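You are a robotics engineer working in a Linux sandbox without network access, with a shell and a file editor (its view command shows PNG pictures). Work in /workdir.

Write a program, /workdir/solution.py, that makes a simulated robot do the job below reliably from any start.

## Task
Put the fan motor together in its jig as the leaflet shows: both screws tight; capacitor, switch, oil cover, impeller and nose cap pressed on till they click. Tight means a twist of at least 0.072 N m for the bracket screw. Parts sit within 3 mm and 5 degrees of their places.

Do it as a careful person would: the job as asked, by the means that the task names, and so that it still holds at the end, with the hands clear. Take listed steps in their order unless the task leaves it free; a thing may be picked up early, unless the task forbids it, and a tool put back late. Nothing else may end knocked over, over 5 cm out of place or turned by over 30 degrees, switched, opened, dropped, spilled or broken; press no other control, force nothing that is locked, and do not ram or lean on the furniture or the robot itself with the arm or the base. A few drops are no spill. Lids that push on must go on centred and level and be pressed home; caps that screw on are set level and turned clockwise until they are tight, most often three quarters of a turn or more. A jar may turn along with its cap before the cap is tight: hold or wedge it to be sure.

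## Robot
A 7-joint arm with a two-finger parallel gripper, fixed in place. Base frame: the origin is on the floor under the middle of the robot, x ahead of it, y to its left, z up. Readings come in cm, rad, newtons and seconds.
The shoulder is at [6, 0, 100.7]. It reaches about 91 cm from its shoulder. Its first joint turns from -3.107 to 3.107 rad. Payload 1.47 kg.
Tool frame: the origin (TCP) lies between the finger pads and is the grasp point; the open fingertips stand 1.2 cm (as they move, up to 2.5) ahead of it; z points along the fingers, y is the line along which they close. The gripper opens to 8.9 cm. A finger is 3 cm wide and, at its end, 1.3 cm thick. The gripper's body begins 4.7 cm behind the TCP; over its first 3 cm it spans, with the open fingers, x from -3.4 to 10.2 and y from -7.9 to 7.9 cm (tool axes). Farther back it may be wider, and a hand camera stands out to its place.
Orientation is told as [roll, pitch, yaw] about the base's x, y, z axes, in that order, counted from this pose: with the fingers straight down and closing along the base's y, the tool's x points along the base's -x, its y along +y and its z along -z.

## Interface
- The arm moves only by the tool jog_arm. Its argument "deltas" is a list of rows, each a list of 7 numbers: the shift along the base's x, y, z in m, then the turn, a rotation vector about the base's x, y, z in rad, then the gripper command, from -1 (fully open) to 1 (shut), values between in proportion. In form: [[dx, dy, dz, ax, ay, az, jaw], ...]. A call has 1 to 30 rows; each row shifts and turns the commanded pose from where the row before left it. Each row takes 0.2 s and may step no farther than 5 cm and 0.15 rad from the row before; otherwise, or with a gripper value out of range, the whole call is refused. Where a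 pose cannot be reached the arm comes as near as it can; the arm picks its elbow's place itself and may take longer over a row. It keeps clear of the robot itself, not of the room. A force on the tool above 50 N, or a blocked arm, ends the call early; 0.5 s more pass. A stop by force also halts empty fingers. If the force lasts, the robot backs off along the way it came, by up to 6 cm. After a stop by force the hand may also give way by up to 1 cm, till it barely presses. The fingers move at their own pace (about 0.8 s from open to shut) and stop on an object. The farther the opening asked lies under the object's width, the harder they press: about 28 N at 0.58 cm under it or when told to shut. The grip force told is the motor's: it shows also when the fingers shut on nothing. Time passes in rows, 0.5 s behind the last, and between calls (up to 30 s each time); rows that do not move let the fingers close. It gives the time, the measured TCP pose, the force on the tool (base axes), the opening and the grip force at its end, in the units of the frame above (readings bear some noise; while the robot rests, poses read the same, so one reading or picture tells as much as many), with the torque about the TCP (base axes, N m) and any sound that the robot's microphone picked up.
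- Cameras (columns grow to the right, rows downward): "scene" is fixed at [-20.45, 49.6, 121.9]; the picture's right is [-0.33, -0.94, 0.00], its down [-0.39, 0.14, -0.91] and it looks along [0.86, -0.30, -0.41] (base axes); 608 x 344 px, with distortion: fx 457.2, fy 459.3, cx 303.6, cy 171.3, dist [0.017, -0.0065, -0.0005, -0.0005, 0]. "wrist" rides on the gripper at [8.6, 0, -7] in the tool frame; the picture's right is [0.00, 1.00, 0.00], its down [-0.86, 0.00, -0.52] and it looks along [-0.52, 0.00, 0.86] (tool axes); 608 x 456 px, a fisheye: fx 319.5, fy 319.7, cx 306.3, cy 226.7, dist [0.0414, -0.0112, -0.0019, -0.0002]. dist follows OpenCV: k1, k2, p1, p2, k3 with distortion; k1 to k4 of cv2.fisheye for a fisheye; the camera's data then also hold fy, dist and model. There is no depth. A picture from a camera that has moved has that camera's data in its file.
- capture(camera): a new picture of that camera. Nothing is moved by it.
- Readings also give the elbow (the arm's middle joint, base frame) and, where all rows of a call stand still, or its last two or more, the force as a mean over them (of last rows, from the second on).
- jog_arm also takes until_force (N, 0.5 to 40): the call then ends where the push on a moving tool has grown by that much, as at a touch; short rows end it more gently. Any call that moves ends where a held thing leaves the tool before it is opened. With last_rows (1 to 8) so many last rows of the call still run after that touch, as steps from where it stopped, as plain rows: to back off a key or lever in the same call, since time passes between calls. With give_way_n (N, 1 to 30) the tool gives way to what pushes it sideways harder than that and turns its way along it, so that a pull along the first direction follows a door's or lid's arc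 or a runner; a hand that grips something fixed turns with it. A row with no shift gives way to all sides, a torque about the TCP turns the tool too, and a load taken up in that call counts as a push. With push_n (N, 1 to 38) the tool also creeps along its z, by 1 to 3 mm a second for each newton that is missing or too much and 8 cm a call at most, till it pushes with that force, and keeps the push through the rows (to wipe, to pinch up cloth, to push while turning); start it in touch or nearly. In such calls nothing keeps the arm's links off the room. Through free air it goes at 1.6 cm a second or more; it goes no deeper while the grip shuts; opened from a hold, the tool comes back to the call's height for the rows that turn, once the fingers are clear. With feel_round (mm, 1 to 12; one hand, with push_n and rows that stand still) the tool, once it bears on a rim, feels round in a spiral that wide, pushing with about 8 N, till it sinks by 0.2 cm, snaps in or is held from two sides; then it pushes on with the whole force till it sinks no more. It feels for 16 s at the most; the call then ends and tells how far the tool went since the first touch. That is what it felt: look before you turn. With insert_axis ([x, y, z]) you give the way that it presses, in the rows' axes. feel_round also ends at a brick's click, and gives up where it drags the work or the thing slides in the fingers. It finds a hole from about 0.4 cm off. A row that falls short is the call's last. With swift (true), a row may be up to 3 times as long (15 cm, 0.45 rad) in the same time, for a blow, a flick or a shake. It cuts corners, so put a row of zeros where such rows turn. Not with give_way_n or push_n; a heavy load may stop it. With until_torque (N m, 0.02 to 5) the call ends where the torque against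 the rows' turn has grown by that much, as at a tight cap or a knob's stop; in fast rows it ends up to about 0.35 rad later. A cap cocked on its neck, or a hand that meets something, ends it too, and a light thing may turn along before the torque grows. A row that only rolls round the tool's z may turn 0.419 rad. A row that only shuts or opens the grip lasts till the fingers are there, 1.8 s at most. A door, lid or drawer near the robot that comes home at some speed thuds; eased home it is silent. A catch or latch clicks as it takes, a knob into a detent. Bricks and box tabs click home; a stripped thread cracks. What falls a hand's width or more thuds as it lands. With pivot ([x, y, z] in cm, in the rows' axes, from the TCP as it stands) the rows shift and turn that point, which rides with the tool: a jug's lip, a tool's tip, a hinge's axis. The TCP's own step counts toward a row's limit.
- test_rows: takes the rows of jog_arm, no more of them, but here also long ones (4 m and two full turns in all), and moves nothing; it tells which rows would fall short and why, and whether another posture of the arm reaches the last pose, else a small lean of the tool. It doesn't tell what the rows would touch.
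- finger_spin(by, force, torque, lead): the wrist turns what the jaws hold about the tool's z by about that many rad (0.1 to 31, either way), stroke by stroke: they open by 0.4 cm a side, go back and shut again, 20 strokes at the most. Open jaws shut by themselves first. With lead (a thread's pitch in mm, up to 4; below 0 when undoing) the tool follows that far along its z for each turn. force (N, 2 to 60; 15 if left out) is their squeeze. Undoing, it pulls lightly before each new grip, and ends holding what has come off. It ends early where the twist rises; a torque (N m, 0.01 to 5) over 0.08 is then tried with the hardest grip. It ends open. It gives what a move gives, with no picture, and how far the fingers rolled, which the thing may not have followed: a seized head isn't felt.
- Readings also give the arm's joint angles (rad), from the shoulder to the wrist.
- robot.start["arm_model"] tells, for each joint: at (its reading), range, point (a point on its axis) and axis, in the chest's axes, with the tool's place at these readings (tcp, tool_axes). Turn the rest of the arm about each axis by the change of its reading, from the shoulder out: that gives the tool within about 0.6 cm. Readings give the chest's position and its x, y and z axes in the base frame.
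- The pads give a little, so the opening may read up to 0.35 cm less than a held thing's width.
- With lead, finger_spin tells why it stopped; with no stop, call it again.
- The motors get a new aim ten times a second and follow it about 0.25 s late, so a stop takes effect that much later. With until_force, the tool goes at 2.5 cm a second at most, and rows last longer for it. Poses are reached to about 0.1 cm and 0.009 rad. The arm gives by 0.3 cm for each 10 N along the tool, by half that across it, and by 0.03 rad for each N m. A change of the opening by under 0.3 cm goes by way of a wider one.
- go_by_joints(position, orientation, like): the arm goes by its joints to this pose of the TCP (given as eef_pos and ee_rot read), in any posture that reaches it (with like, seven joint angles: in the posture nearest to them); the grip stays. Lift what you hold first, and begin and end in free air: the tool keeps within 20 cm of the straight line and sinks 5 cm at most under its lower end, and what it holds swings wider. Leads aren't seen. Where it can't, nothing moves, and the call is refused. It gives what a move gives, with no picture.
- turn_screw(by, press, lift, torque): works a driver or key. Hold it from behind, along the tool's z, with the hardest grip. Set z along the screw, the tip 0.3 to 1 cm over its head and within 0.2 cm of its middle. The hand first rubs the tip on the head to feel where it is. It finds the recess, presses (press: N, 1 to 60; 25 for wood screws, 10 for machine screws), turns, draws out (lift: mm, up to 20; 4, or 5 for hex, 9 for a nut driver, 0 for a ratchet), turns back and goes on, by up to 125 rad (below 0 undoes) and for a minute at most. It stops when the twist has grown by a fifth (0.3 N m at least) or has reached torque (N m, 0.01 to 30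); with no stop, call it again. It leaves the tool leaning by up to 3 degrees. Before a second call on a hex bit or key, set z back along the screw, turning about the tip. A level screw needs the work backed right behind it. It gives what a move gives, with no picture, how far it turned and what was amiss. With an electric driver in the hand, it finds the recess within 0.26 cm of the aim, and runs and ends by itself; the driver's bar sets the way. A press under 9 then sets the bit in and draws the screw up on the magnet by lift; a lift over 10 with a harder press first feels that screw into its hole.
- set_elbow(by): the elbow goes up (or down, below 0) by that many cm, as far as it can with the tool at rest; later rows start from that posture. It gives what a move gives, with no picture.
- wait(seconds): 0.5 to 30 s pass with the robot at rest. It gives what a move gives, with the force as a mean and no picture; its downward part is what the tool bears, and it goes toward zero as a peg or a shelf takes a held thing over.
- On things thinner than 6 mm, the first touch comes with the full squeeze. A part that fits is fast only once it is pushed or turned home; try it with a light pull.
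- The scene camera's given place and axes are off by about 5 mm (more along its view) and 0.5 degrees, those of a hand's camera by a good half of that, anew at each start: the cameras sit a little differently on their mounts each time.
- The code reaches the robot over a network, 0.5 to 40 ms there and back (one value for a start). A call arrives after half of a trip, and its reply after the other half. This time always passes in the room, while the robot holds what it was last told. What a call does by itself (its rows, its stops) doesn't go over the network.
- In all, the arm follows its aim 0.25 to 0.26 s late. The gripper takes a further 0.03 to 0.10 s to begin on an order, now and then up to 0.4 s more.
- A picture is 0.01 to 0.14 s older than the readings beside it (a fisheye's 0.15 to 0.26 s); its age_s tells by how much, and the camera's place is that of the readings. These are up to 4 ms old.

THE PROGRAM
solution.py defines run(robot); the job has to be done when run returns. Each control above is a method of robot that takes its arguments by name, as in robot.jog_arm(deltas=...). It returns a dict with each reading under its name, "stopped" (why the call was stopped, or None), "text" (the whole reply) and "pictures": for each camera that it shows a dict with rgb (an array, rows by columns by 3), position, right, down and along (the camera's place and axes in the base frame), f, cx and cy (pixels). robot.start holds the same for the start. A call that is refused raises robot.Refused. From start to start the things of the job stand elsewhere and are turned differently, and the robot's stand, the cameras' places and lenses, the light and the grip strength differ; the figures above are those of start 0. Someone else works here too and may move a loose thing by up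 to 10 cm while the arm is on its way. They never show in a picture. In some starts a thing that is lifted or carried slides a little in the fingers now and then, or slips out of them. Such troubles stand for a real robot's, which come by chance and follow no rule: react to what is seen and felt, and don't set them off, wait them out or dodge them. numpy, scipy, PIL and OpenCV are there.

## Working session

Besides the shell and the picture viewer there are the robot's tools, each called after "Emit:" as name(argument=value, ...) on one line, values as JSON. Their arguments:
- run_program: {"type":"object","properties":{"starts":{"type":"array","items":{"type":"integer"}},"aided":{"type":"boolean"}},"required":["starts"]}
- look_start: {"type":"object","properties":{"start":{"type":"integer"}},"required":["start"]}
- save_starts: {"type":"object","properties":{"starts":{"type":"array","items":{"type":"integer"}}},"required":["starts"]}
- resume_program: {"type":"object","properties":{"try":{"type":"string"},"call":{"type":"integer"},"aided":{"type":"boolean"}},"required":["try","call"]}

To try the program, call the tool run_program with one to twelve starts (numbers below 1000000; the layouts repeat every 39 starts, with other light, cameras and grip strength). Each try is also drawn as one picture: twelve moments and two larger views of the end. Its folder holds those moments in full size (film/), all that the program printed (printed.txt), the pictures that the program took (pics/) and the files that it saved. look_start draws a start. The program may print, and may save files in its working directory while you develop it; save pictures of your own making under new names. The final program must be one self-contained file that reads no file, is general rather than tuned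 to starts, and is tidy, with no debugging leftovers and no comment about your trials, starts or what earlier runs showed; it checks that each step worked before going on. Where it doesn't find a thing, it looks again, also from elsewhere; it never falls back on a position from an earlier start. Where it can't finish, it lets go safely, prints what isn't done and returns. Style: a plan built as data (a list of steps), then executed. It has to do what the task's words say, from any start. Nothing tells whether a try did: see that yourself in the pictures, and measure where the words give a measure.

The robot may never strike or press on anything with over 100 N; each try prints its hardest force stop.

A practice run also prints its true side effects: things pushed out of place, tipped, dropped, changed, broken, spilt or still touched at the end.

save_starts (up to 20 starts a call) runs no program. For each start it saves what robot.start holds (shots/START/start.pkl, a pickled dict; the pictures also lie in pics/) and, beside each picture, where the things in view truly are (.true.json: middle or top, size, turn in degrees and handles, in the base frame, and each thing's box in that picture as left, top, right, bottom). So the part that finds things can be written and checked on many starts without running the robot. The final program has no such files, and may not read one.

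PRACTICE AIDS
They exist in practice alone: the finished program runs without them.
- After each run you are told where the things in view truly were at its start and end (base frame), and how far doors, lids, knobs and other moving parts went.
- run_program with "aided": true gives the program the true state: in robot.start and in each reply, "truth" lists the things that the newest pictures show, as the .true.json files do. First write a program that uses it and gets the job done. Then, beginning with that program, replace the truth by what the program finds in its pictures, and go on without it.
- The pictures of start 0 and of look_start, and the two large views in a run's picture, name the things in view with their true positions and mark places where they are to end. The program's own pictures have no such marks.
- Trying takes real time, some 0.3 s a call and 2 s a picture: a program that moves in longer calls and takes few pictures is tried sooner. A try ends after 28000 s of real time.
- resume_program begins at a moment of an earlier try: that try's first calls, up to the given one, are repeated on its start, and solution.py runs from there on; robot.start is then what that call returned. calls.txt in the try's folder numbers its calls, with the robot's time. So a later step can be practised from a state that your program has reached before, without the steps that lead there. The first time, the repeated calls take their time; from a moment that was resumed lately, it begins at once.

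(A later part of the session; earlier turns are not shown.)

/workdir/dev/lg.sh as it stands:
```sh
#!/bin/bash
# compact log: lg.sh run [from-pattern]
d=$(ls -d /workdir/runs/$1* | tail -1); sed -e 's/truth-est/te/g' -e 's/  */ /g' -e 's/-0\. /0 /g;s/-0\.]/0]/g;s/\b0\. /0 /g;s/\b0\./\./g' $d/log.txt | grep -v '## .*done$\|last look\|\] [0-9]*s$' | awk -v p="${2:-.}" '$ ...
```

```bash
cd /workdir; cat src/55_find.py; cat src/50_fit.py
```

```text
# ---------------------------------------------------------------- finding things

def colour_volume(kind, views, known, bench, area):
    """How much the views agree on a kind's colours in the cells over an area (u0, u1, v0, v1) of the bench."""
    cell = np.array([0.2, 0.2, max(0.25, (min(2 * kind.size, 9) + 2.5) / 16)])
    corner = np.array([area[0], area[2], cell[2] / 2])
    coarse = np.ceil([(area[1] - area[0]) / 0.8, (area[3] - area[2]) / 0.8]).astype(int)
    sheet = lattice(np.arange(coarse[0]) * 0.8 + 0.3, np.arange(coarse[1]) * 0.8 + 0.3, [0]).reshape(*coarse, 3) + corner
    total = np.zeros((16, 4 * coarse[0], 4 * coarse[1], 2), np.float32)
    for view in views:
        unexplained = view.clear.copy()
        for thing in known:
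            shape = thing.kind.shape
            details = shape if thing.kind.colours else Shape(rods=[*shape.rods, *[(*b[:3], b[4], b[4]) for b in shape.bores]])
            view.blot(unexplained, thing.pose, details.pieces, 3)
        own = sum(view.colours[name] for name in kind.colours)
        weight = unexplained * (0.35 + 0.65 * (own + view.colours["bench"]).clip(0, 1))
        if "grey" in kind.colours or kind is SCREW:
            weight *= 1 - 0.7 * view.beyond
        image = np.dstack([own * weight, weight + 0.15 * (view.clear - unexplained)])
        for level, layer in enumerate(total):
            points = apply(bench, sheet + EZ * level * cell[2])
            near = cv2.resize((30 / norm(points - view.eye)).astype(np.float32) ** 2, None, fx=4, fy=4)
            layer += view.sample(image, cv2.resize(view.project(points).astype(np.float32), None, fx=4, fy=4)) * near[..., None]
    volume = np.pad(np.moveaxis(total[..., 0] / (total[..., 1] + 0.15), 0, 2) ** 2, 1)
    return volume, pose(-corner / cell + 1.5, np.diag(1 / cell)) @ inverse(bench)


def likely_poses(kind, volume, to_cells, ground, chance, count, usual):
    """Poses in which a thing fills a coloured blob of the volume, resting in its usual way or in any way."""
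    inside, outside = kind.probes

    def values(poses, points):
        index = apply((to_cells @ poses).astype(np.float32), points).astype(np.int32)
        return volume[tuple(index[..., i].clip(0, volume.shape[i] - 1) for i in range(3))].mean(1)

    def judged(axes, places):
        poses = pose(places - axes @ kind.middle, axes)
        poses[:, 2, 3] -= ground.headroom(poses, inside * 0.9 + kind.middle * 0.1) - 0.04 * kind.size
        return poses, (values(poses, inside) - 0.8 * values(poses, outside)) * ground.before_leaflet(apply(poses, kind.middle))

    draws = 2500 if usual else 6000
    weights = volume.ravel() ** 3
    cells = np.flatnonzero(weights >= 1e-3 * weights.max())
    weights = weights[cells].astype(float) + 1e-12
    cells = np.transpose(np.unravel_index(chance.choice(cells, draws, p=weights / weights.sum()), volume.shape))
    rests = np.array([shortest_turn(down, -EZ) for down in kind.downs[:1 if usual else None]])
    leans = chance.normal(0, 0.4, (draws, 3)) * (chance.random((draws, 1)) < 0.25 * (not usual))
    axes = turn(np.outer(chance.uniform(0, 2 * np.pi, draws), EZ) + leans) @ rests[chance.integers(len(rests), size=draws)]
    offsets = (axes @ (chance.choice(inside, draws) - kind.middle)[..., None])[..., 0]
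    poses, scores = judged(axes, apply(inverse(to_cells), cells + 0.5) - offsets * chance.random((draws, 1)) ** 0.3)
    for spread, keep in ((1, 60), (0.7, 40), (0.5, 30), (0.3, 20), (0.2, 20)):
        best = distinct(kind, poses, scores, keep)
        poses, scores, brood = poses[best], scores[best], np.repeat(poses[best], 24, 0)
        twists = chance.normal(0, 0.25 * spread, (len(brood), 3))
        twists[::1 if usual else 2, :2] = 0
        shifts = chance.normal(0, spread * (0.15 + 0.08 * kind.size), (len(brood), 3))
        young, their = judged(turn(twists) @ brood[:, :3, :3], apply(brood, kind.middle) + shifts)
        poses, scores = np.r_[poses, young], np.r_[scores, their]
    best = distinct(kind, poses, scores, count)
    return poses[best][scores[best] > 0.4 * scores.max()]


def distinct(kind, poses, scores, count):
    """The best poses that differ from each other, and only a few from any one place."""
    middles, left, chosen = apply(poses, kind.middle), scores.copy(), []
    crowd = np.zeros(len(poses))
    while len(chosen) < count and left.max() > -1:
        best = left.argmax()
        chosen.append(best)
        away = norm(middles - middles[best])
        alike = np.abs(poses[:, :3, 2] @ poses[best, :3, 2]) > 0.93
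        if kind.folds:
            alike &= np.abs(poses[:, :3, 0] @ poses[best, :3, 0]) > 0.93
        crowd += away < kind.size
        left[(alike & (away < 0.3 + 0.25 * kind.size)) | (crowd >= max(3, count / 4))] = -9
    return np.array(chosen)


def colour_match(thing, views, others):
    """How well the views show a thing's colours on it, and other colours round it."""
    kind, others = thing.kind, [other for other in others if other is not thing]
    inside, outside = kind.probes
    spots = np.r_[inside[:70] * 0.9 + kind.middle * 0.1, outside, np.reshape([spot for spot, _ in kind.marks], (-1, 3))]
    group = np.r_[[0] * 70, [1] * len(outside), 2 + np.arange(len(kind.marks))].astype(int)
    total, count = np.zeros(group.max() + 1), np.full(group.max() + 1, 1e-3)
    for view in views:
        eye = apply(inverse(thing.pose), view.eye)
        free = ~kind.shape.hides(spots + 2 * kind.size * unit(spots - eye), eye)
        shown = view.unhidden(apply(thing.pose, spots), others)
        shown = shown[free[shown] | (group[shown] != 1)]
        if len(shown):
            pixels = view.project(apply(thing.pose, spots[shown]))[None]
            own = sum(view.sample(view.colours[name], pixels)[0] for name in kind.colours)
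            marked = [view.sample(view.colours[name], pixels)[0] for _, name in kind.marks]
            counts = view.sample(view.clear, pixels)[0] * (1 - 0.8 * (kind is SCREW) * view.sample(view.beyond, pixels)[0])
            np.add.at(total, group[shown], np.choose(group[shown], [own, own, *marked]) * counts)
            np.add.at(count, group[shown], counts)
    doubt = np.r_[0, 0, [0.5] * len(kind.marks)]
    body, around, *marks = (total + 0.5 * doubt) / (count + doubt)
    return (0.6 * body + 0.4 * np.mean(marks or body)) * (1 - 0.8 * around)


def best_views(thing, views, count=6):
    """The nearest views that have the thing in the picture."""
    showing = [v for v in views if v.sample(v.clear, v.project(thing.middle)[None, None])[0, 0] > 0.9]
    return sorted(showing, key=lambda view: norm(view.eye - thing.middle))[:count]


def resting_poses(thing, ground):
    """The poses near a thing's own in which it lies at rest on a level face."""
    kind, down = thing.kind, -thing.pose[2, :3]
    spins = np.arange(0, 360, 360 // kind.folds) * DEG if kind.folds else [np.arctan2(down[0], -down[1])]
    downs = np.array([turn(EZ * spin) @ unit(d) for d in kind.downs for spin in spins])
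    downs = np.unique(np.r_[downs, -downs if kind.reversible else downs].round(5) + 0, axis=0)
    for near in downs[downs @ down > np.cos(0.2 + 0.2 / kind.size)]:
        righting = turn_between(np.eye(3), shortest_turn(thing.pose[:3, :3] @ near, -EZ))
        flat = nudged(thing.pose, np.r_[0, 0, 0, righting], thing.middle)
        lowest = apply(flat, kind.shape.skin(0.1))[:, 2].min()
        level = min((TABLE, TABLE + ground.height_at(thing.middle)), key=lambda z: abs(z - lowest))
        if abs(level - lowest) < 0.4 + 0.1 * kind.size:
            yield shifted(flat, EZ * (level - lowest))


def propped(thing, others, ground):
    """Is there anything that a thing could lean on?"""
    points = apply(thing.pose, thing.kind.shape.skin(0.3))
    near = [apply(other.pose, other.kind.shape.skin(0.3)) for other in others
            if norm(other.middle - thing.middle) < other.kind.size + thing.kind.size]
    touching = near and np.isfinite(cKDTree(points).query(np.concatenate(near), distance_upper_bound=0.4)[0]).any()
    return touching or not ground.before_leaflet(points).all()


def settle(thing, views, others, ground, reaches=(3, 2, 2, 1.5, 1, 1), level=False):
    """Fits a loose thing to the views, at rest on its support where they allow it. Returns how well it fits."""
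    kind, views, others = thing.kind, best_views(thing, views), [other for other in others if other is not thing]
    share = fit([thing], views, others, (0.5, 0.5, 0.3, 0, 0, 0.3) if level else (0.5, 0.5, 0.3, 0.25, 0.25, 0.3), reaches)
    trials = [(share * (0.88 if kind is not SCREW and propped(thing, others, ground) else 0.55), thing.pose)]
    for place in resting_poses(thing, ground):
        flat = Thing(thing.name, kind, place)
        trials.append((fit([flat], views, others, (0.5, 0.5, 0, 0, 0, 0.3), (3, 1.5, 1)) + 0.05, flat.pose))
    share, thing.pose = max(trials, key=first)
    sunk = ground.headroom(thing.pose, kind.probes[0] * 0.7 + kind.middle * 0.3)
    odd = kind.downs[0] == UPRIGHT and not kind.reversible and thing.pose[2, 2] < -0.5
    possible = -0.3 < sunk < 0.4 + 0.3 * kind.size and ground.before_leaflet(thing.pose[:3, 3] if kind is SCREW else thing.middle)
    return share * colour_match(thing, views, others) * (1 if possible else 0.4) * (1 - 0.15 * odd)


def find(name, kind, views, known, ground, area, chance):
    """The candidates for a thing in an area of the bench, the best first, with how well they fit."""
    volume, to_cells = colour_volume(kind, views, known, ground.bench, area)
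    found = []
    for usual, count in ((True, 3), (False, 5)):
        for place in likely_poses(kind, volume, to_cells, ground, chance, count * (2 if kind is SCREW else 1), usual):
            variants = [0 * EZ]
            if kind.folds == 1:
                variants.append(np.pi * EZ)
            elif not kind.reversible and not (usual and kind.downs[0] == UPRIGHT):
                variants.append(np.pi * EY)
            if kind is SWITCH:
                variants += [np.pi / 2 * EY, -np.pi / 2 * EY]
            for variant in variants:
                thing = Thing(name, kind, place @ pose(kind.middle, turn(variant)) @ pose(-kind.middle))
                found.append((settle(thing, views, known, ground, level=usual), thing))
    for attempt in range(12):
        found.sort(key=first, reverse=True)
        if not found or found[0][0] > 0.45:
            break
        near = found[attempt % min(3, len(found))][1]
        shake = chance.normal(0, [0.1 + 0.06 * kind.size] * 3 + [0.15] * 3)
        thing = Thing(name, kind, nudged(near.pose, shake, near.middle))
        found.append((settle(thing, views, known, ground), thing))
    return sorted(found, key=first, reverse=True)


# ---------------------------------------------------------------- fitting shapes to pictures

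@dataclass(eq=False)
class Thing:
    name: str
    kind: Kind
    pose: np.ndarray = None
    outline: tuple = None       # its edges as one picture showed them, to be looked for in place of its kind's

    @property
    def middle(self):
        return apply(self.pose, self.kind.middle)


def visible_edges(thing, view, others):
    """Points on the edges of a thing that a view should show, and their directions, in the thing's axes."""
    if thing.outline:
        return thing.outline
    distance = norm(thing.middle - view.eye)
    spacing = next((s for s in (0.12, 0.2, 0.35) if s > distance / 110 * min(2, 0.6 + thing.kind.size / 5)), 0.6)
    points, tangents, out = thing.kind.shape.edges(apply(inverse(thing.pose), view.eye), spacing)
    placed = apply(thing.pose, points + 0.03 * out)
    kept = view.unhidden(placed, [other for other in others if other is not thing])
    return points[kept], tangents[kept]


def pulls(place, edges, view, reach):
    """Edge points in the room, their offsets in the picture, the offsets' weights and slopes."""
    points = apply(place, edges[0])
    offset, weight, slope = view.nearest_edges(points, edges[1] @ place[:3, :3].T, reach)
    weight *= np.where(points[:, 2] < TABLE + 0.1, 0.25, 1) / (1 + (2 * offset / reach) ** 2)
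    return points, offset, weight, slope


def traced(thing, view, others):
    """A thing's edges, set right on those in a view."""
    points, tangents = edges = visible_edges(thing, view, others)
    if not len(points):
        return None
    _, offset, weight, slope = pulls(thing.pose, edges, view, 5)
    points = points + (slope * (offset / norm(slope) ** 2)[:, None]) @ thing.pose[:3, :3]
    return points[weight > 0.05], tangents[weight > 0.05]


def fit(things, views, others, slack, reaches=(4, 3, 2, 1.5, 1, 1), axes=np.eye(3), about=None, worth=np.inf):
    """Moves things together till their edges lie on those in the views. The slack tells how far they may
    be off along and about the axes; a view is worth so many separate readings at most.
    Returns the share of their edges that the views bear out."""
    about, moved = things[0].middle if about is None else about, np.zeros(6)
    basis = np.kron(np.eye(2), axes)
    stiffness = np.diag(1 / np.maximum(slack, 1e-4) ** 2)
    found = shown = 0
    for round_, reach in enumerate(reaches):
        if round_ % 3 == 0:
            seen = [(thing, view, visible_edges(thing, view, others)) for thing in things for view in views]
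        normal, pull, found, shown = stiffness.copy(), -stiffness @ moved, 0, 0
        for thing, view, edges in seen:
            if len(edges[0]):
                points, offset, weight, slope = pulls(thing.pose, edges, view, reach)
                rows = np.c_[slope, cross(points - about, slope)] @ basis
                counted = weight / (reach ** 2 + 2 * weight.sum() / worth)
                normal += rows.T @ (rows * counted[:, None])
                pull += rows.T @ (counted * offset)
                found += weight.sum()
                shown += np.where(points[:, 2] < TABLE + 0.1, 0.25, 1).sum()
        step = np.linalg.solve(normal, pull)
        moved += step
        for thing in things:
            thing.pose = nudged(thing.pose, basis @ step, about)
        about = about + axes @ step[:3]
    return found / (shown + 5)


def calibrate(fixtures, views, others, mount, reaches):
    """Fits the fixtures and the camera's place on its mount together. Returns that place."""
    size = 6 + 3 * len(fixtures)
    for reach in reaches:
        normal, pull = np.eye(size) * 10, np.zeros(size)
        for view, (index, thing) in product(views, enumerate(fixtures)):
            edges = visible_edges(thing, view, others)
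            if len(edges[0]) and norm(thing.middle - view.eye) < 45:
                points, offset, weight, slope = pulls(thing.pose, edges, view, reach)
                rows, axes = np.zeros((len(points), size)), view.pose[:3, :3]
                rows[:, :6] = -np.c_[slope @ axes, cross(points - view.eye, slope) @ axes]
                rows[:, 6 + 3 * index:9 + 3 * index] = np.c_[slope[:, :2], cross(points - thing.middle, slope)[:, 2]]
                normal += rows.T @ (rows * weight[:, None])
                pull += rows.T @ (weight * offset)
        step = np.linalg.solve(normal, pull)
        mount = mount @ pose(step[:3], turn(step[3:6]))
        for view in views:
            view.pose = view.nominal @ mount
        for thing, (x, y, yaw) in zip(fixtures, step[6:].reshape(-1, 3)):
            thing.pose = nudged(thing.pose, np.array([x, y, 0, 0, 0, yaw]), thing.middle)
    return mount


def find_bench(views, middle, half, cell, yaws):
    """Where the wooden fixtures stand on the green bench, near a place: the jig's pose and how well it fits."""
    def sheet(extent):
        steps = np.arange(-extent, extent + cell / 2, cell)
        return lattice(steps, steps, [0]).reshape(len(steps), len(steps), 3)

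    maps = []
    for height in (1.2, 0):
        total, count = 0, 1e-3
        for view in views:
            logs, seen = view.flatten(view.logs, sheet(half + 36) + (*middle[:2], TABLE + height))
            red, blue = logs[..., 1], logs[..., 2]
            if height:
                match = ((red - blue - 0.35) / 0.2).clip(0, 1) * ((red - 0.05) / 0.1).clip(0, 1)
            else:
                match = ((-red - blue - 0.1) / 0.1).clip(0, 1) * (-red / 0.05).clip(0, 1)
            total, count = total + seen * (2 * match - 1), count + seen
        maps.append((total / count).astype(np.float32))
    found = []
    for yaw in yaws:
        u, v, _ = (sheet(36) @ turn(yaw * EZ)).transpose(2, 0, 1)
        off = np.min([np.maximum(np.abs(u - x) - kind.shape.boxes[0, 0, 1], np.abs(v - y) - kind.shape.boxes[0, 1, 1])
                      for kind, (x, y) in FIXTURES.values()], 0)
        beyond, near = np.maximum(u - 30, -11 - v), (u > -25) & (v < 22)
        patterns = [(off < 0, (off > 0.5) & (off < 4)), (near & (beyond < 0) & (off > 1), near & (beyond > 0) & (beyond < 6))]
        score = sum(cv2.matchTemplate(image, (yes / yes.sum() - no / no.sum()).astype(np.float32), cv2.TM_CCORR)
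                    for image, (yes, no) in zip(maps, patterns))
        place = np.array(np.unravel_index(score.argmax(), score.shape)) * cell - half + middle[:2]
        found.append((pose((*place, TABLE), yaw=yaw), score.max()))
    return max(found, key=lambda entry: entry[1])


def bench_green(views, bench):
    """The bench top's own brightness and hue in the views."""
    spots = apply(bench, lattice(np.arange(-28, 29), np.arange(-10, 23), [0]))[None]
    return np.median(np.concatenate([logs[clear > 0.99] for logs, clear in (v.flatten(v.logs, spots) for v in views)]), 0)


def find_leaflet(views, bench, green):
    """The line v = a + b u along which the leaflet's foot meets the bench, and the u of its middle."""
    u, v = np.arange(-33, 30.1, 0.5), np.arange(14, 36, 0.1)
    spots, rise = apply(bench, lattice(u, v, [0])).reshape(len(u), len(v), 3), 0
    for view in views:
        logs, clear = view.flatten(view.logs, spots)
        paper = (norm(logs[..., 1:] - green[1:]) / 0.15).clip(0, 1)
        rise += sum(np.roll(paper, -k, 1) - np.roll(paper, k, 1) for k in (1, 3, 5)) * np.roll(clear, -5, 1) * clear
    lines = lattice(np.arange(20, 30, 0.1), np.arange(-0.12, 0.12, 0.005))
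    rows = ((lines[:, :1] + lines[:, 1:] * u - v[0]) / 0.1).round().astype(int)
    along = rise[np.arange(len(u)), rows]
    best = along.sum(1).argmax()
    under = np.convolve((along[best] / np.median(along[best])).clip(0, 1), np.ones(85), "valid")
    return (*lines[best], u[42 + under.argmax()])
```

```bash
cd /workdir; W=230 dev/lg.sh 043_start7 'pick stator' | head -40; cat dev/redet.py; cat dev/vv.py
```

```text
 [265] pick stator cost 1.3 w 5.58 tilts [0, 0] gaps .6 .0 .6 to [ .07 -.09 2.55] q7 [-1.4 1.6]
 [276] gripped v58 look .62 fit .66 n 291 tilt .0 te [-.07 0 .02] tilt 0
 [279] hold v59 w 5.63 True steady .85 slid .85 swung .42 moved [0 0 .] [ 0 0 0] tilt .0 te [-.03 .02 .08] tilt 0
 [280] STOP go_by_joints the held thing left the tool; the commanded pose is now the measured one
 [280] ## stator: the held thing left the tool; the commanded pose is now the measured one
 [295] examine stator v63 False .21 [-1.8 2.35 8.11] tilt .4 te [ 1.57 7.47 -5.71] tilt 16
 [316] examine stator v70 False .17 [-1.8 2.35 8.11] tilt .4 te [ 1.57 7.47 -5.71] tilt 16
 [328] examine stator v74 False .16 [-1.8 2.35 8.11] tilt .4 te [ 1.57 7.47 -5.71] tilt 16
 [340] examine stator v78 False .15 [-1.8 2.35 8.11] tilt .4 te [ 1.57 7.47 -5.71] tilt 16
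 [352] examine stator v82 False .15 [-1.8 2.35 8.11] tilt .4 te [ 1.57 7.47 -5.71] tilt 16
 [401] examine stator v97 False .15 [-1.8 2.35 8.11] tilt .4 te [ 1.57 7.47 -5.71] tilt 16
 [413] examine stator v101 False .16 [-1.8 2.35 8.11] tilt .4 te [ 1.57 7.47 -5.71] tilt 16
 [420] examine stator v103 False .04 [-1.8 2.35 8.11] tilt .4 te [ 1.57 7.47 -5.71] tilt 16
 [427] examine stator v105 False .03 [-1.8 2.35 8.11] tilt .4 te [ 1.57 7.47 -5.71] tilt 16
 [473] examine stator v120 False .14 [-1.8 2.35 8.11] tilt .4 te [ 1.57 7.47 -5.71] tilt 16
 [485] examine stator v124 False .19 [-1.8 2.35 8.11] tilt .4 te [ 1.57 7.47 -5.71] tilt 16
 [497] examine stator v128 False .15 [-1.8 2.35 8.11] tilt .4 te [ 1.57 7.47 -5.71] tilt 16
 [509] examine stator v132 False .14 [-1.8 2.35 8.11] tilt .4 te [ 1.57 7.47 -5.71] tilt 16
 [509] ## stator: the stator is not to be found
 [524] examine stator v136 False .20 [-1.8 2.35 8.11] tilt .4 te [ 1.57 7.47 -5.71] tilt 16
 [545] examine stator v143 False .13 [-1.8 2.35 8.11] tilt .4 te [ 1.57 7.47 -5.71] tilt 16
 [557] examine stator v147 False .19 [-1.8 2.35 8.11] tilt .4 te [ 1.57 7.47 -5.71] tilt 16
 [569] examine stator v151 False .18 [-1.8 2.35 8.11] tilt .4 te [ 1.57 7.47 -5.71] tilt 16
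 [581] examine stator v155 False .14 [-1.8 2.35 8.11] tilt .4 te [ 1.57 7.47 -5.71] tilt 16
 [630] examine stator v170 False .16 [-1.8 2.35 8.11] tilt .4 te [ 1.57 7.47 -5.71] tilt 16
 [638] examine stator v172 False .04 [-1.8 2.35 8.11] tilt .4 te [ 1.57 7.47 -5.71] tilt 16
 [645] examine stator v174 False .03 [-1.8 2.35 8.11] tilt .4 te [ 1.57 7.47 -5.71] tilt 16
 [655] examine stator v176 False .05 [-1.8 2.35 8.11] tilt .4 te [ 1.57 7.47 -5.71] tilt 16
 [701] examine stator v191 False .19 [-1.8 2.35 8.11] tilt .4 te [ 1.57 7.47 -5.71] tilt 16
 [713] examine stator v195 False .17 [-1.8 2.35 8.11] tilt .4 te [ 1.57 7.47 -5.71] tilt 16
 [725] examine stator v199 False .18 [-1.8 2.35 8.11] tilt .4 te [ 1.57 7.47 -5.71] tilt 16
 [731] examine stator v201 False .04 [-1.8 2.35 8.11] tilt .4 te [ 1.57 7.47 -5.71] tilt 16
 [731] ## stator: the stator is not to be found
 [737] POSTURE v202 [ .5 0 .3 2.1 0 1.2 -.2] [ .8 0 0 2.1 0 1.2 -.2]
 [746] examine stator v205 False .18 [-1.8 2.35 8.11] tilt .4 te [ 1.57 7.47 -5.71] tilt 16
 [767] examine stator v212 False .15 [-1.8 2.35 8.11] tilt .4 te [ 1.57 7.47 -5.71] tilt 16
 [779] examine stator v216 False .18 [-1.8 2.35 8.11] tilt .4 te [ 1.57 7.47 -5.71] tilt 16
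 [791] examine stator v220 False .15 [-1.8 2.35 8.11] tilt .4 te [ 1.57 7.47 -5.71] tilt 16
 [803] examine stator v224 False .15 [-1.8 2.35 8.11] tilt .4 te [ 1.57 7.47 -5.71] tilt 16
 [853] examine stator v239 False .14 [-1.8 2.35 8.11] tilt .4 te [ 1.57 7.47 -5.71] tilt 16
# redet.py run:name:v1,v2[:radius]  -> re-run the close look on saved views
exec(open('/workdir/dev/lib.py').read())
use('vv'); use('fake')
TN={'foot bracket':'motor foot bracket','stator':'wound stator','spacer':'shaft spacer','top bracket':'motor top bracket','first screw':'bracket screw','second screw':'bracket screw','impeller':'fan impeller','capacitor':'run capacitor','switch':'speed switch','screwdriver':'green cross screwdriver'}
def err(th,truth):
    sk=th.kind.shape.skin(.1); c=apply(th.pose,(sk.min(0)+sk.max(0))/2); T=[t for t in truth if t['name']==TN.get(th.name,th.name)]
    own='tilt %.1f'%(np.arccos(th.pose[2,2].clip(-1,1))/DEG)
    if not T: return own
    t=min(T,key=lambda t:norm(t['centre']-c)); return own+' te %s tilt %s'%((np.array(t['centre'])-c).round(2),t['tilt'])
def redet(run,name,ns,top=3,stock=False):
    A,c,r,S=cellat(run,ns[-1]); c.green=S['green']; VD=[vload(run,n,S) for n in ns]; views=[v for v,_ in VD]; truth=[t for _,D in VD for t in D['truth']]
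    T=[t for t in truth if t['name']==TN.get(name,name)]; old=c.things.get(name)
    spot=min(T,key=lambda t:norm(views[-1].project(np.array(t['centre']))-(304,170)))['centre']
    F=find(name,LOOSE[name],views,c.others(old),c.ground(old),WHOLE_BENCH if stock else c.area_round(np.array(spot),LOOSE[name].size+2.5),c.chance)
    print(run,name,ns,' | '.join('%.2f %s'%(s,err(t,truth)) for s,t in F[:top])); return F,views,c
if __name__=='__main__':
    a=sys.argv[1].split(':'); ns=[int(x) for x in a[2].split(',')] if '-' not in a[2] else list(range(int(a[2].split('-')[0]),int(a[2].split('-')[1])+1)); redet(a[0],a[1].replace('_',' '),ns,stock=len(ns)>6)
exec(open('/workdir/dev/lib.py').read())
KINDS={**LOOSE,**{n:k for n,(k,_) in FIXTURES.items()}}
def rundir(r):
    return r if os.path.isdir(r) else sorted(glob.glob(f'/workdir/runs/{r}*'))[-1]
def state(r,tag='stock'):
    r=rundir(r)
    for f in [f'{r}/state_{tag}.pkl']+sorted(glob.glob(f'{r}/state_*.pkl')):
        if os.path.exists(f): return pickle.load(open(f,'rb'))
def vload(r,n,S=None,paint=True):
    r=rundir(r); S=S or state(r); D=pickle.load(open(f'{r}/v%03d.pkl'%n,'rb')); p=dict(D['picture']); p['rgb']=cv2.imdecode(p['rgb'],1)
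    v=View(p,D['tool'],D['opening'],S['mount'])
    if paint: v.paint(S['bench'],S['green'],S['leaflet'])
    D['T']={k:Thing(k,KINDS[k],P) for k,P in D['things'].items()}
    if D['held']: D['T'][D['held']].pose=D['tool']@D['hold']
    return v,D
def crop(v,centre,r,size=400,things=(),others=(),raw=True):
    c=v.project(np.asarray(centre,float)); r=int(r*320/norm(centre-v.eye)); k=size/(2*r)
    M=np.array([[k,0,size/2-k*c[0]],[0,k,size/2-k*c[1]]]); im=cv2.warpAffine(v.rgb,M,(size,size),flags=cv2.INTER_CUBIC); r0=im.copy()
    for t,col in zip(things,[(255,0,255),(0,255,255),(255,255,0),(0,255,0)]*4):
        P=visible_edges(t,v,[o for o in others if o.name!=t.name])[0]
        if len(P):
            for p in v.project(apply(t.pose,P))@M[:,:2].T+M[:,2]: cv2.circle(im,tuple(p.round().astype(int).tolist()),1,col,-1)
    return [r0,im] if raw else [im]
if __name__=='__main__':
    # vv.py run n:name[:radius] ...
    ims=[]; size=int(os.environ.get('SZ',320))
    for a in sys.argv[2:]:
        n,*rest=a.split(':'); v,D=vload(sys.argv[1],int(n),paint=False)
        if not rest: ims.append(cv2.resize(v.rgb,(size,size*3//4),interpolation=cv2.INTER_AREA)); continue
        th=[t for k,t in D['T'].items() if k.startswith(rest[0])][0]
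        ims+=crop(v,th.middle,float(rest[1]) if len(rest)>1 else 1.5*th.kind.size,size,[th],D['T'].values(),raw=not os.environ.get('NORAW'))
    grid(ims,int(os.environ.get('COLS',4)))
```

```bash
cd /workdir; cat src/60_grips.py; cat src/35_relief.py
```

```text
# ---------------------------------------------------------------- choosing grips

@dataclass(eq=False)
class Faces:
    """Two opposite faces by which a part can be held. They lie along the y of a frame, a width apart,
    and reach so far along its x and its z."""
    frame: np.ndarray
    width: float
    reach: tuple
    cost: float = 0.0
    rough: bool = False         # good for moving the part, not for fitting it


def sides(width, low, high, half=0.0, yaw=0, x=0.0, cost=0.0):
    return Faces(pose((x, 0, (low + high) / 2), yaw=yaw * DEG), width, (half, (high - low) / 2), cost)


def ends(height, reach, cost=1.0):
    return [Faces(pose(EZ * height / 2, turn(way * DEG * EX)), height, reach, cost) for way in (90, -90)]


FACES = {
    FOOT: [sides(1.18, 2.3, 5.5, 0, yaw, x, 0.6 * abs(np.cos(yaw * DEG))) for x in (-4, 4) for yaw in range(0, 360, 30)],
    CAPACITOR: [sides(3.36, 0.8, 3.05, 0.6, 90), sides(1.42, 0.8, 3.05, 1.55), *ends(3.17, (0.7, 0), 2.0)],
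    SWITCH: [sides(2.0, 0.8, 2.55, 0.65, 90), sides(1.5, 0.8, 2.55, 0.9), *ends(3.17, (0.5, 0), 2.0)],
    PLAIN_BUSH: [sides(1.74, 0.05, 1.55), *ends(1.6, (0.6, 0.6))],
    STATOR: [sides(5.58, 0.55, 3.0, 0, yaw, cost=abs(yaw) / 150) for yaw in range(-45, 46, 15)],
    ROTOR: [sides(0.98, 4.0, 7.25), sides(0.58, 7.5, 10.5, cost=0.5), sides(2.7, 1.7, 3.75)],
    SPACER: [sides(1.6, 0.05, 0.97), *ends(1.02, (0.55, 0.55))],
    TOP_BRACKET: [sides(3.0, 0.6, 1.28, 4.8)] + [Faces(pose(0.97 * EZ, turn(roll * DEG * EX)), 3.08, (4.8, 0.1), 1.0, True)
                                                 for roll in (-14, -11, 11, 14)],
    SCREW: [sides(0.88, 1.65, 1.97), *ends(1.99, (0.15, 0.15))],
    FLANGED_BUSH: [sides(2.5, 0.95, 1.66), *ends(1.71, (0.6, 0.6))],
    OIL_COVER: [sides(3.2, 0.05, 1.17), *ends(1.22, (1.1, 1.1))],
    IMPELLER: [sides(3.2, 1.2, 2.13, 0, yaw) for yaw in range(0, 120, 15)],
    NOSE_CAP: [sides(2.22, 0.05, 1.15)],
    SCREWDRIVER: [sides(3.25, 2.4, 5.6, 0, yaw + roll, cost=abs(roll) / 15) for yaw in (0, 180) for roll in (0, -15, 15)],
}


class Grips:
    """The tool poses, in a part's axes, that hold it by two faces. Each comes from one of a ring of ways."""

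    def __init__(self, kind, faces):
        self.width, tip, frame, (half, rise) = faces.width, fingertip(faces.width), faces.frame, faces.reach
        self.endwise, self.rough = abs(frame[2, 1]) > 0.5, faces.rough
        count = 1 if self.endwise and not kind.folds else 48
        self.ways = frame @ pose(axes=aimed(0.0, np.arange(count) * 7.5 * DEG)) @ pose(-tip * EZ)
        patch = apply(frame, lattice(*[span(-r, r, np.clip(r / 4, 0.04, 0.15)) for r in (half, 0, rise)]))
        aside = np.array([0, 0.4, 0.8, 1.05, 1.28, *np.arange(1.7, max(half, rise) + 1.2, 0.6)])
        shifts = lattice(np.unique(np.r_[aside, -aside]), [0], 0.15 * np.arange(-10, 12))
        costs = np.array([self.judge(shifts, *(apply(back, p) for p in (patch, kind.shape.skin(0.2), kind.middle)))
                          for back in inverse(self.ways)])
        self.way, shift = np.nonzero(np.isfinite(costs))
        self.poses, self.cost = self.ways[self.way] @ pose(shifts[shift]), costs[self.way, shift] + faces.cost

    def judge(self, shifts, patch, skin, weight_at):
        """How poorly the pads hold the part's faces at some shifts of the tool; without end where they cannot."""
        tip, (aside, column) = fingertip(self.width), np.unique(shifts[:, 0], return_inverse=True)
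        across = np.abs(skin[:, 0] - aside[:, None])
        wider = (across < 1.65) & (np.abs(np.abs(skin[:, 1]) - self.width / 2 - 2.5) < 2.46)
        deepest = np.minimum(np.where(wider, skin[:, 2], 99).min(1) - tip - 0.08, np.where(across < 4, skin[:, 2], 99).min(1) + 4)
        x, behind = patch[:, 0] - shifts[:, :1], tip + shifts[:, 2:] - patch[:, 2]
        within = np.minimum(1.5 - np.abs(x), np.minimum(behind, 3.2 - behind))
        covered, secure = (within > 0.02) / ((within > 0.02).sum(1, keepdims=True) + 1e-9), within.max(1)
        middle = [(covered * c).sum(1) for c in (x, behind)]
        length = np.sqrt(12 * sum((covered * (c - m[:, None]) ** 2).sum(1) for c, m in zip((x, behind), middle)))
        lever = np.hypot(weight_at[0] - shifts[:, 0] - middle[0], tip - weight_at[2] + shifts[:, 2] - middle[1])
        cost = 0.2 / secure.clip(0.1, 0.7) + 0.35 / length.clip(0.1) + 0.12 * lever + 0.1 * np.abs(shifts[:, 0])
        return np.where((secure > 0.14) & (length > 0.2) & (behind.min(1) < 0.5) & (shifts[:, 2] < deepest[column]), cost, np.inf)


@cache
def grips_of(kind):
    return [Grips(kind, faces) for faces in FACES[kind]]


@dataclass(frozen=True)
class Fit:
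    """How the open hand fits round a part: each finger's gap, the margin kept, and how far the hand
    stands off the part's middle, so that one finger draws the part in."""
    gap: float
    margin: float
    cost: float
    aside: float = 0.0

    def opening(self, width):
        return round(min(WIDE_OPEN, width + 2 * (self.gap + abs(self.aside))), 2)

    @cache
    def swept(self, width):
        """Points that the hand passes as it comes along the tool's z and closes: tips, palm and fingers."""
        apart = fingers(self.opening(width)).skin(0.5)
        points = np.r_[apart, fingers(width).skin(0.5), apart[::2] - 2.5 * EZ]
        if self.aside:
            points = np.r_[points, fingers(round(width + self.gap + abs(self.aside), 2)).skin(0.5)]
        tips = points[points[:, 2] > fingertip(self.opening(width)) - 0.2]
        return [p + self.aside * EY for p in (tips, PALM.skin(1.3), points)]


FITS = [Fit(0.2, 0.1, 1.0), Fit(0.35, 0.2, 0.4), Fit(0.6, 0.4, 0.0)]
DRAWING_FITS = [Fit(0.3, 0.1, 3.0 + 0.4 * abs(aside), aside) for aside in (-0.8, 0.8, -1.5, 1.5)]


class Site:
    """A pose of a thing among its neighbours, where it is to be taken or let go. A lying screwdriver keeps
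    its side down; round an upright one the hand must be able to make a stroke."""

    def __init__(self, kind, place, relief, chain, fits=FITS):
        if not kind.folds:
            level = cross(EZ, place[:3, 2])
            side = unit(level if norm(level) > 0.1 else cross(place[:3, 2], relief.bench[:3, 0]))
            place = pose(place[:3, 3], np.c_[cross(side, place[:3, 2]), side, place[:3, 2]])
        self.driving = kind is SCREWDRIVER and place[2, 2] < -0.9
        folds = 1 if kind is SCREWDRIVER and not self.driving else kind.folds or 24
        self.poses = place @ pose(yaw=np.arange(0, 360, 360 / folds) * DEG)
        self.kind, self.relief, self.chain, self.fits, self.reach, self.tried = kind, relief, chain, fits, {}, {}

    def reach_costs(self, grips):
        """For each way and each of the part's like poses: how awkward it is for the arm."""
        if grips not in self.reach:
            tools = self.poses @ grips.ways[:, None]
            lean = np.arccos((-tools[..., 2, 2]).clip(-1, 1))
            steepest = 40 if self.driving else 98 if self.poses[0, 2, 3] > TABLE + 5 else 68
            fair = (lean < steepest * DEG) & (np.abs(tools[..., 2, 1]) < 0.75) & (tools[..., 2, 0] > -0.8)
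            costs = np.full(lean.shape, np.inf)
            if fair.any():
                outward = unit((self.poses[0, :3, 3] - self.chain.shoulder) * (1, 1, 0))
                backed = np.outer(4 * (-tools[fair][:, :3, 2] @ outward).clip(0), outward)
                joints, strain = self.chain.strains(tools[fair])
                strain = np.maximum(strain, self.chain.strains(shifted(tools[fair], 3 * EZ + backed), joints)[1])
                free = self.relief.headroom(np.eye(4), self.chain.link_points(joints), 0.8) > 0.5
                costs[fair] = np.where(free, 0.7 * lean[fair] ** 2 + 0.6 * tools[fair][:, 2, 1] ** 2 + strain, np.inf)
            self.reach[grips] = np.max([np.roll(costs, -k, 1) for k in range(8 if self.driving else 1)], 0)
        return self.reach[grips]

    def best(self, grips, index):
        """For some of the grips: the least cost here, with the like pose and the fit that give it."""
        known = self.tried.setdefault(grips, np.full((len(grips.cost), 3), np.nan))
        new = index[np.isnan(known[index, 0])]
        reach = self.reach_costs(grips)[grips.way[new]]
        costs, fits = np.full(reach.shape, np.inf), np.zeros(reach.shape)
        for number, fit in enumerate(self.fits):
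            roomier = 0 < number < len(FITS)
            rows, columns = np.nonzero(np.isfinite(costs) if roomier else np.isfinite(reach) & np.isinf(costs))
            tools = self.poses[columns] @ grips.poses[new[rows]]
            tips, palm, swept = fit.swept(grips.width)
            for points, margin, above in ((tips, fit.margin, 0.1), (palm, 2 * fit.margin, 0.3), (swept, fit.margin, 0.1)):
                free = self.relief.headroom(tools, points, margin) > above
                rows, columns, tools = rows[free], columns[free], tools[free]
            if fit.aside:
                drawn = shifted(self.poses[columns], fit.aside * tools[:, :3, 1])
                free = (self.relief.headroom(drawn, self.kind.shape.skin(0.5)) > -0.1) & (np.abs(tools[:, 2, 1]) < 0.05)
                rows, columns = rows[free], columns[free]
            costs[rows, columns], fits[rows, columns] = reach[rows, columns] + fit.cost, number
        which = costs.argmin(1)
        known[new] = np.c_[costs.min(1), which, fits[np.arange(len(new)), which]]
        return known[index].T


@dataclass
class Transfer:
    """A grip that serves at two sites, with the part's poses and the hand's fits there."""
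    cost: float = np.inf
    grips: Grips = None
    index: int = 0
    poses: tuple = ()
    fits: tuple = ()

    @property
    def grip(self):
        return self.grips.poses[self.index]

    def opening(self, end):
        return self.fits[end].opening(self.grips.width)


def best_transfer(kind, start, end, bound=np.inf, shunned=(), exact=False):
    """The cheapest grip that takes a part from one site to another. Grips like the shunned ones cost more."""
    found = Transfer(bound)
    for grips in grips_of(kind):
        if grips.cost.min() > found.cost or (exact and grips.rough):
            continue
        extra = grips.cost + sum(0.6 * (norm(turn_between(grips.poses, old)) < 0.1) for old in shunned)
        least = extra + sum(site.reach_costs(grips).min(1)[grips.way] for site in (start, end))
        order, batch = np.argsort(least), 600 // len(start.poses)
        for row in range(0, len(order), batch):
            index = order[row:row + batch]
            index = index[least[index] < found.cost]
            if not len(index):
                break
            index = index[np.isfinite(start.best(grips, index)[0])]
            both = [site.best(grips, index) for site in (start, end)]
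            total = extra[index] + both[0][0] + both[1][0]
            if len(index) and total.min() < found.cost:
                i = total.argmin()
                found = Transfer(total[i], grips, index[i], [s.poses[int(e[1, i])] for s, e in zip((start, end), both)],
                                 [s.fits[int(e[2, i])] for s, e in zip((start, end), both)])
    return found if found.grips else Transfer()


def spare_sites(kind, relief, chain, avoided=(), rests=None):
    """Lists of sites, each on a free stretch of the bench near the jig, for the ways in which a part can lie."""
    if rests is None:
        rests = [shortest_turn(down, -EZ) for down in kind.downs[:3 if kind is CAPACITOR else 2]]
        rests = [shortest_turn(kind.downs[2], -EZ)] if kind is SCREW else rests
    spots = apply(relief.bench, lattice(np.arange(-24, 25), np.arange(BENCH_FRONT + 4, 18), [0]))
    room = cv2.distanceTransform((relief.heights < 0.1).astype(np.uint8), cv2.DIST_L2, 3) * relief.CELL
    room = room[relief.cells(apply(relief.back, spots))] - 0.7 * kind.size
    merit = room.clip(None, 4) - 0.04 * norm(spots - relief.bench[:3, 3]) - 0.3 * (norm((spots - chain.shoulder)[:, :2]) - 58).clip(0)
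    merit -= sum(0.5 * (14 - norm((spots - point)[:, :2])).clip(0) for point in avoided)
    for _ in range(3):
        spot, sites = spots[merit.argmax()], []
        for rest in rests:
            around = 1 if abs(rest[2, 2]) > 0.99 and not kind.folds else 12
            for place in pose(axes=rest, yaw=np.arange(around) * 30 * DEG + heading(relief.bench)):
                place = shifted(place, spot - place[:3, :3] @ kind.middle)
                place = shifted(place, EZ * (TABLE - apply(place, kind.shape.skin(0.1))[:, 2].min()))
                if relief.headroom(place, kind.shape.skin(0.3), 0.6) > -0.1:
                    sites.append(Site(kind, place, relief, chain))
        merit[norm(spots - spot) < 6] = -99
        yield sites


def plan_transfer(kind, start, seat, shunned=()):
    """The next transfer that brings a part nearer to its seat, and whether it ends there."""
    detour = 1.0
    best, direct = best_transfer(kind, start, seat, shunned=shunned, exact=True), True
    total = best.cost
    for sites in spare_sites(kind, start.relief, start.chain):
        if total < 3.5 + 2 * min(grips.cost.min() for grips in grips_of(kind)):
            break
        for site in sites:
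            there = best_transfer(kind, start, site, total - detour - 1, shunned)
            onward = best_transfer(kind, site, seat, total - detour - there.cost, exact=True) if there.grips else there
            if onward.grips:
                best, direct, total = there, False, there.cost + onward.cost + detour
        if best.grips:
            break
    return best, direct


# ---------------------------------------------------------------- free space

class Relief:
    """A map of heights over and around the bench, in the jig's axes."""

    CELL, CORNER, CELLS = 0.1, np.array([-62.0, -70.0]), (1020, 1200)

    def __init__(self, bench, leaflet, heights=None):
        self.bench, self.back, self.leaflet, self.widened = bench, inverse(bench).astype(np.float32), leaflet, {}
        self.heights = np.zeros(self.CELLS, np.float32) if heights is None else heights

    @classmethod
    def of_room(cls, bench, shoulder, leaflet, doubt=0.0):
        """The wall, the door, the leaflet, the neighbouring kit and the robot's own stand."""
        u, v = np.indices(cls.CELLS) * cls.CELL + cls.CORNER[:, None, None]
        base = apply(inverse(bench), shoulder)
        from_base = np.hypot(u - base[0], v - base[1])

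        def block(height, u0, u1, v0, v1):
            return height * ((u > u0 - doubt) & (u < u1 + doubt) & (v > v0 - doubt) & (v < v1 + doubt))

        foot, slope, middle = leaflet
        heights = np.max([
            block(200, 34.5, 99, -99, 99), block(200, 30.35, 99, -99, -4.9),
            ((v - foot - slope * u + 0.1 + doubt) * 1.45).clip(0, 27) * block(1, middle - 21.5, middle + 21.5, 0, 99),
            ((v - 23.5 + doubt) * 1.45).clip(0, 27) * block(1, -99, -35, 0, 99),
            block(1.4, -99, -29.7, 7.8, 18.7), block(4.5, -99, -30.6, 10.4, 17.2), block(8, -99, -38, 7.8, 18.7),
            block(2.2, -99, -34.1, -9, 2.2), 3 * (from_base < 20), 35 * (from_base < 8)], 0)
        return cls(bench, leaflet, heights.astype(np.float32))

    def cells(self, local):
        index = ((local[..., :2] - self.CORNER.astype(np.float32)) / self.CELL + 0.5).astype(np.int32)
        return index[..., 0].clip(0, self.CELLS[0] - 1), index[..., 1].clip(0, self.CELLS[1] - 1)

    def adding(self, things):
        heights = self.heights.copy()
        for thing in things:
            local = apply(self.back @ thing.pose, thing.kind.shape.skin(0.1))
            np.maximum.at(heights, self.cells(local), local[:, 2].astype(np.float32))
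        return Relief(self.bench, self.leaflet, heights)

    def before_leaflet(self, points):
        u, v, z = apply(self.back, points).T
        return (v < self.leaflet[0] + self.leaflet[1] * u + 0.5 * z - 0.35) | (np.abs(u - self.leaflet[2]) > 22)

    def height_at(self, point):
        u, v = self.cells(apply(self.back, point))
        return self.heights[max(u - 1, 0):u + 2, max(v - 1, 0):v + 2].max()

    def headroom(self, poses, points, margin=0.0):
        """For each pose, how far its points keep above all that stands within a margin of them."""
        if margin not in self.widened:
            width = 2 * round(margin / self.CELL) + 1
            self.widened[margin] = cv2.dilate(self.heights, cv2.getStructuringElement(cv2.MORPH_ELLIPSE, (width, width)))
        local = apply((self.back @ poses).astype(np.float32), points.astype(np.float32))
        return (local[..., 2] - self.widened[margin][self.cells(local)]).min(-1)
```

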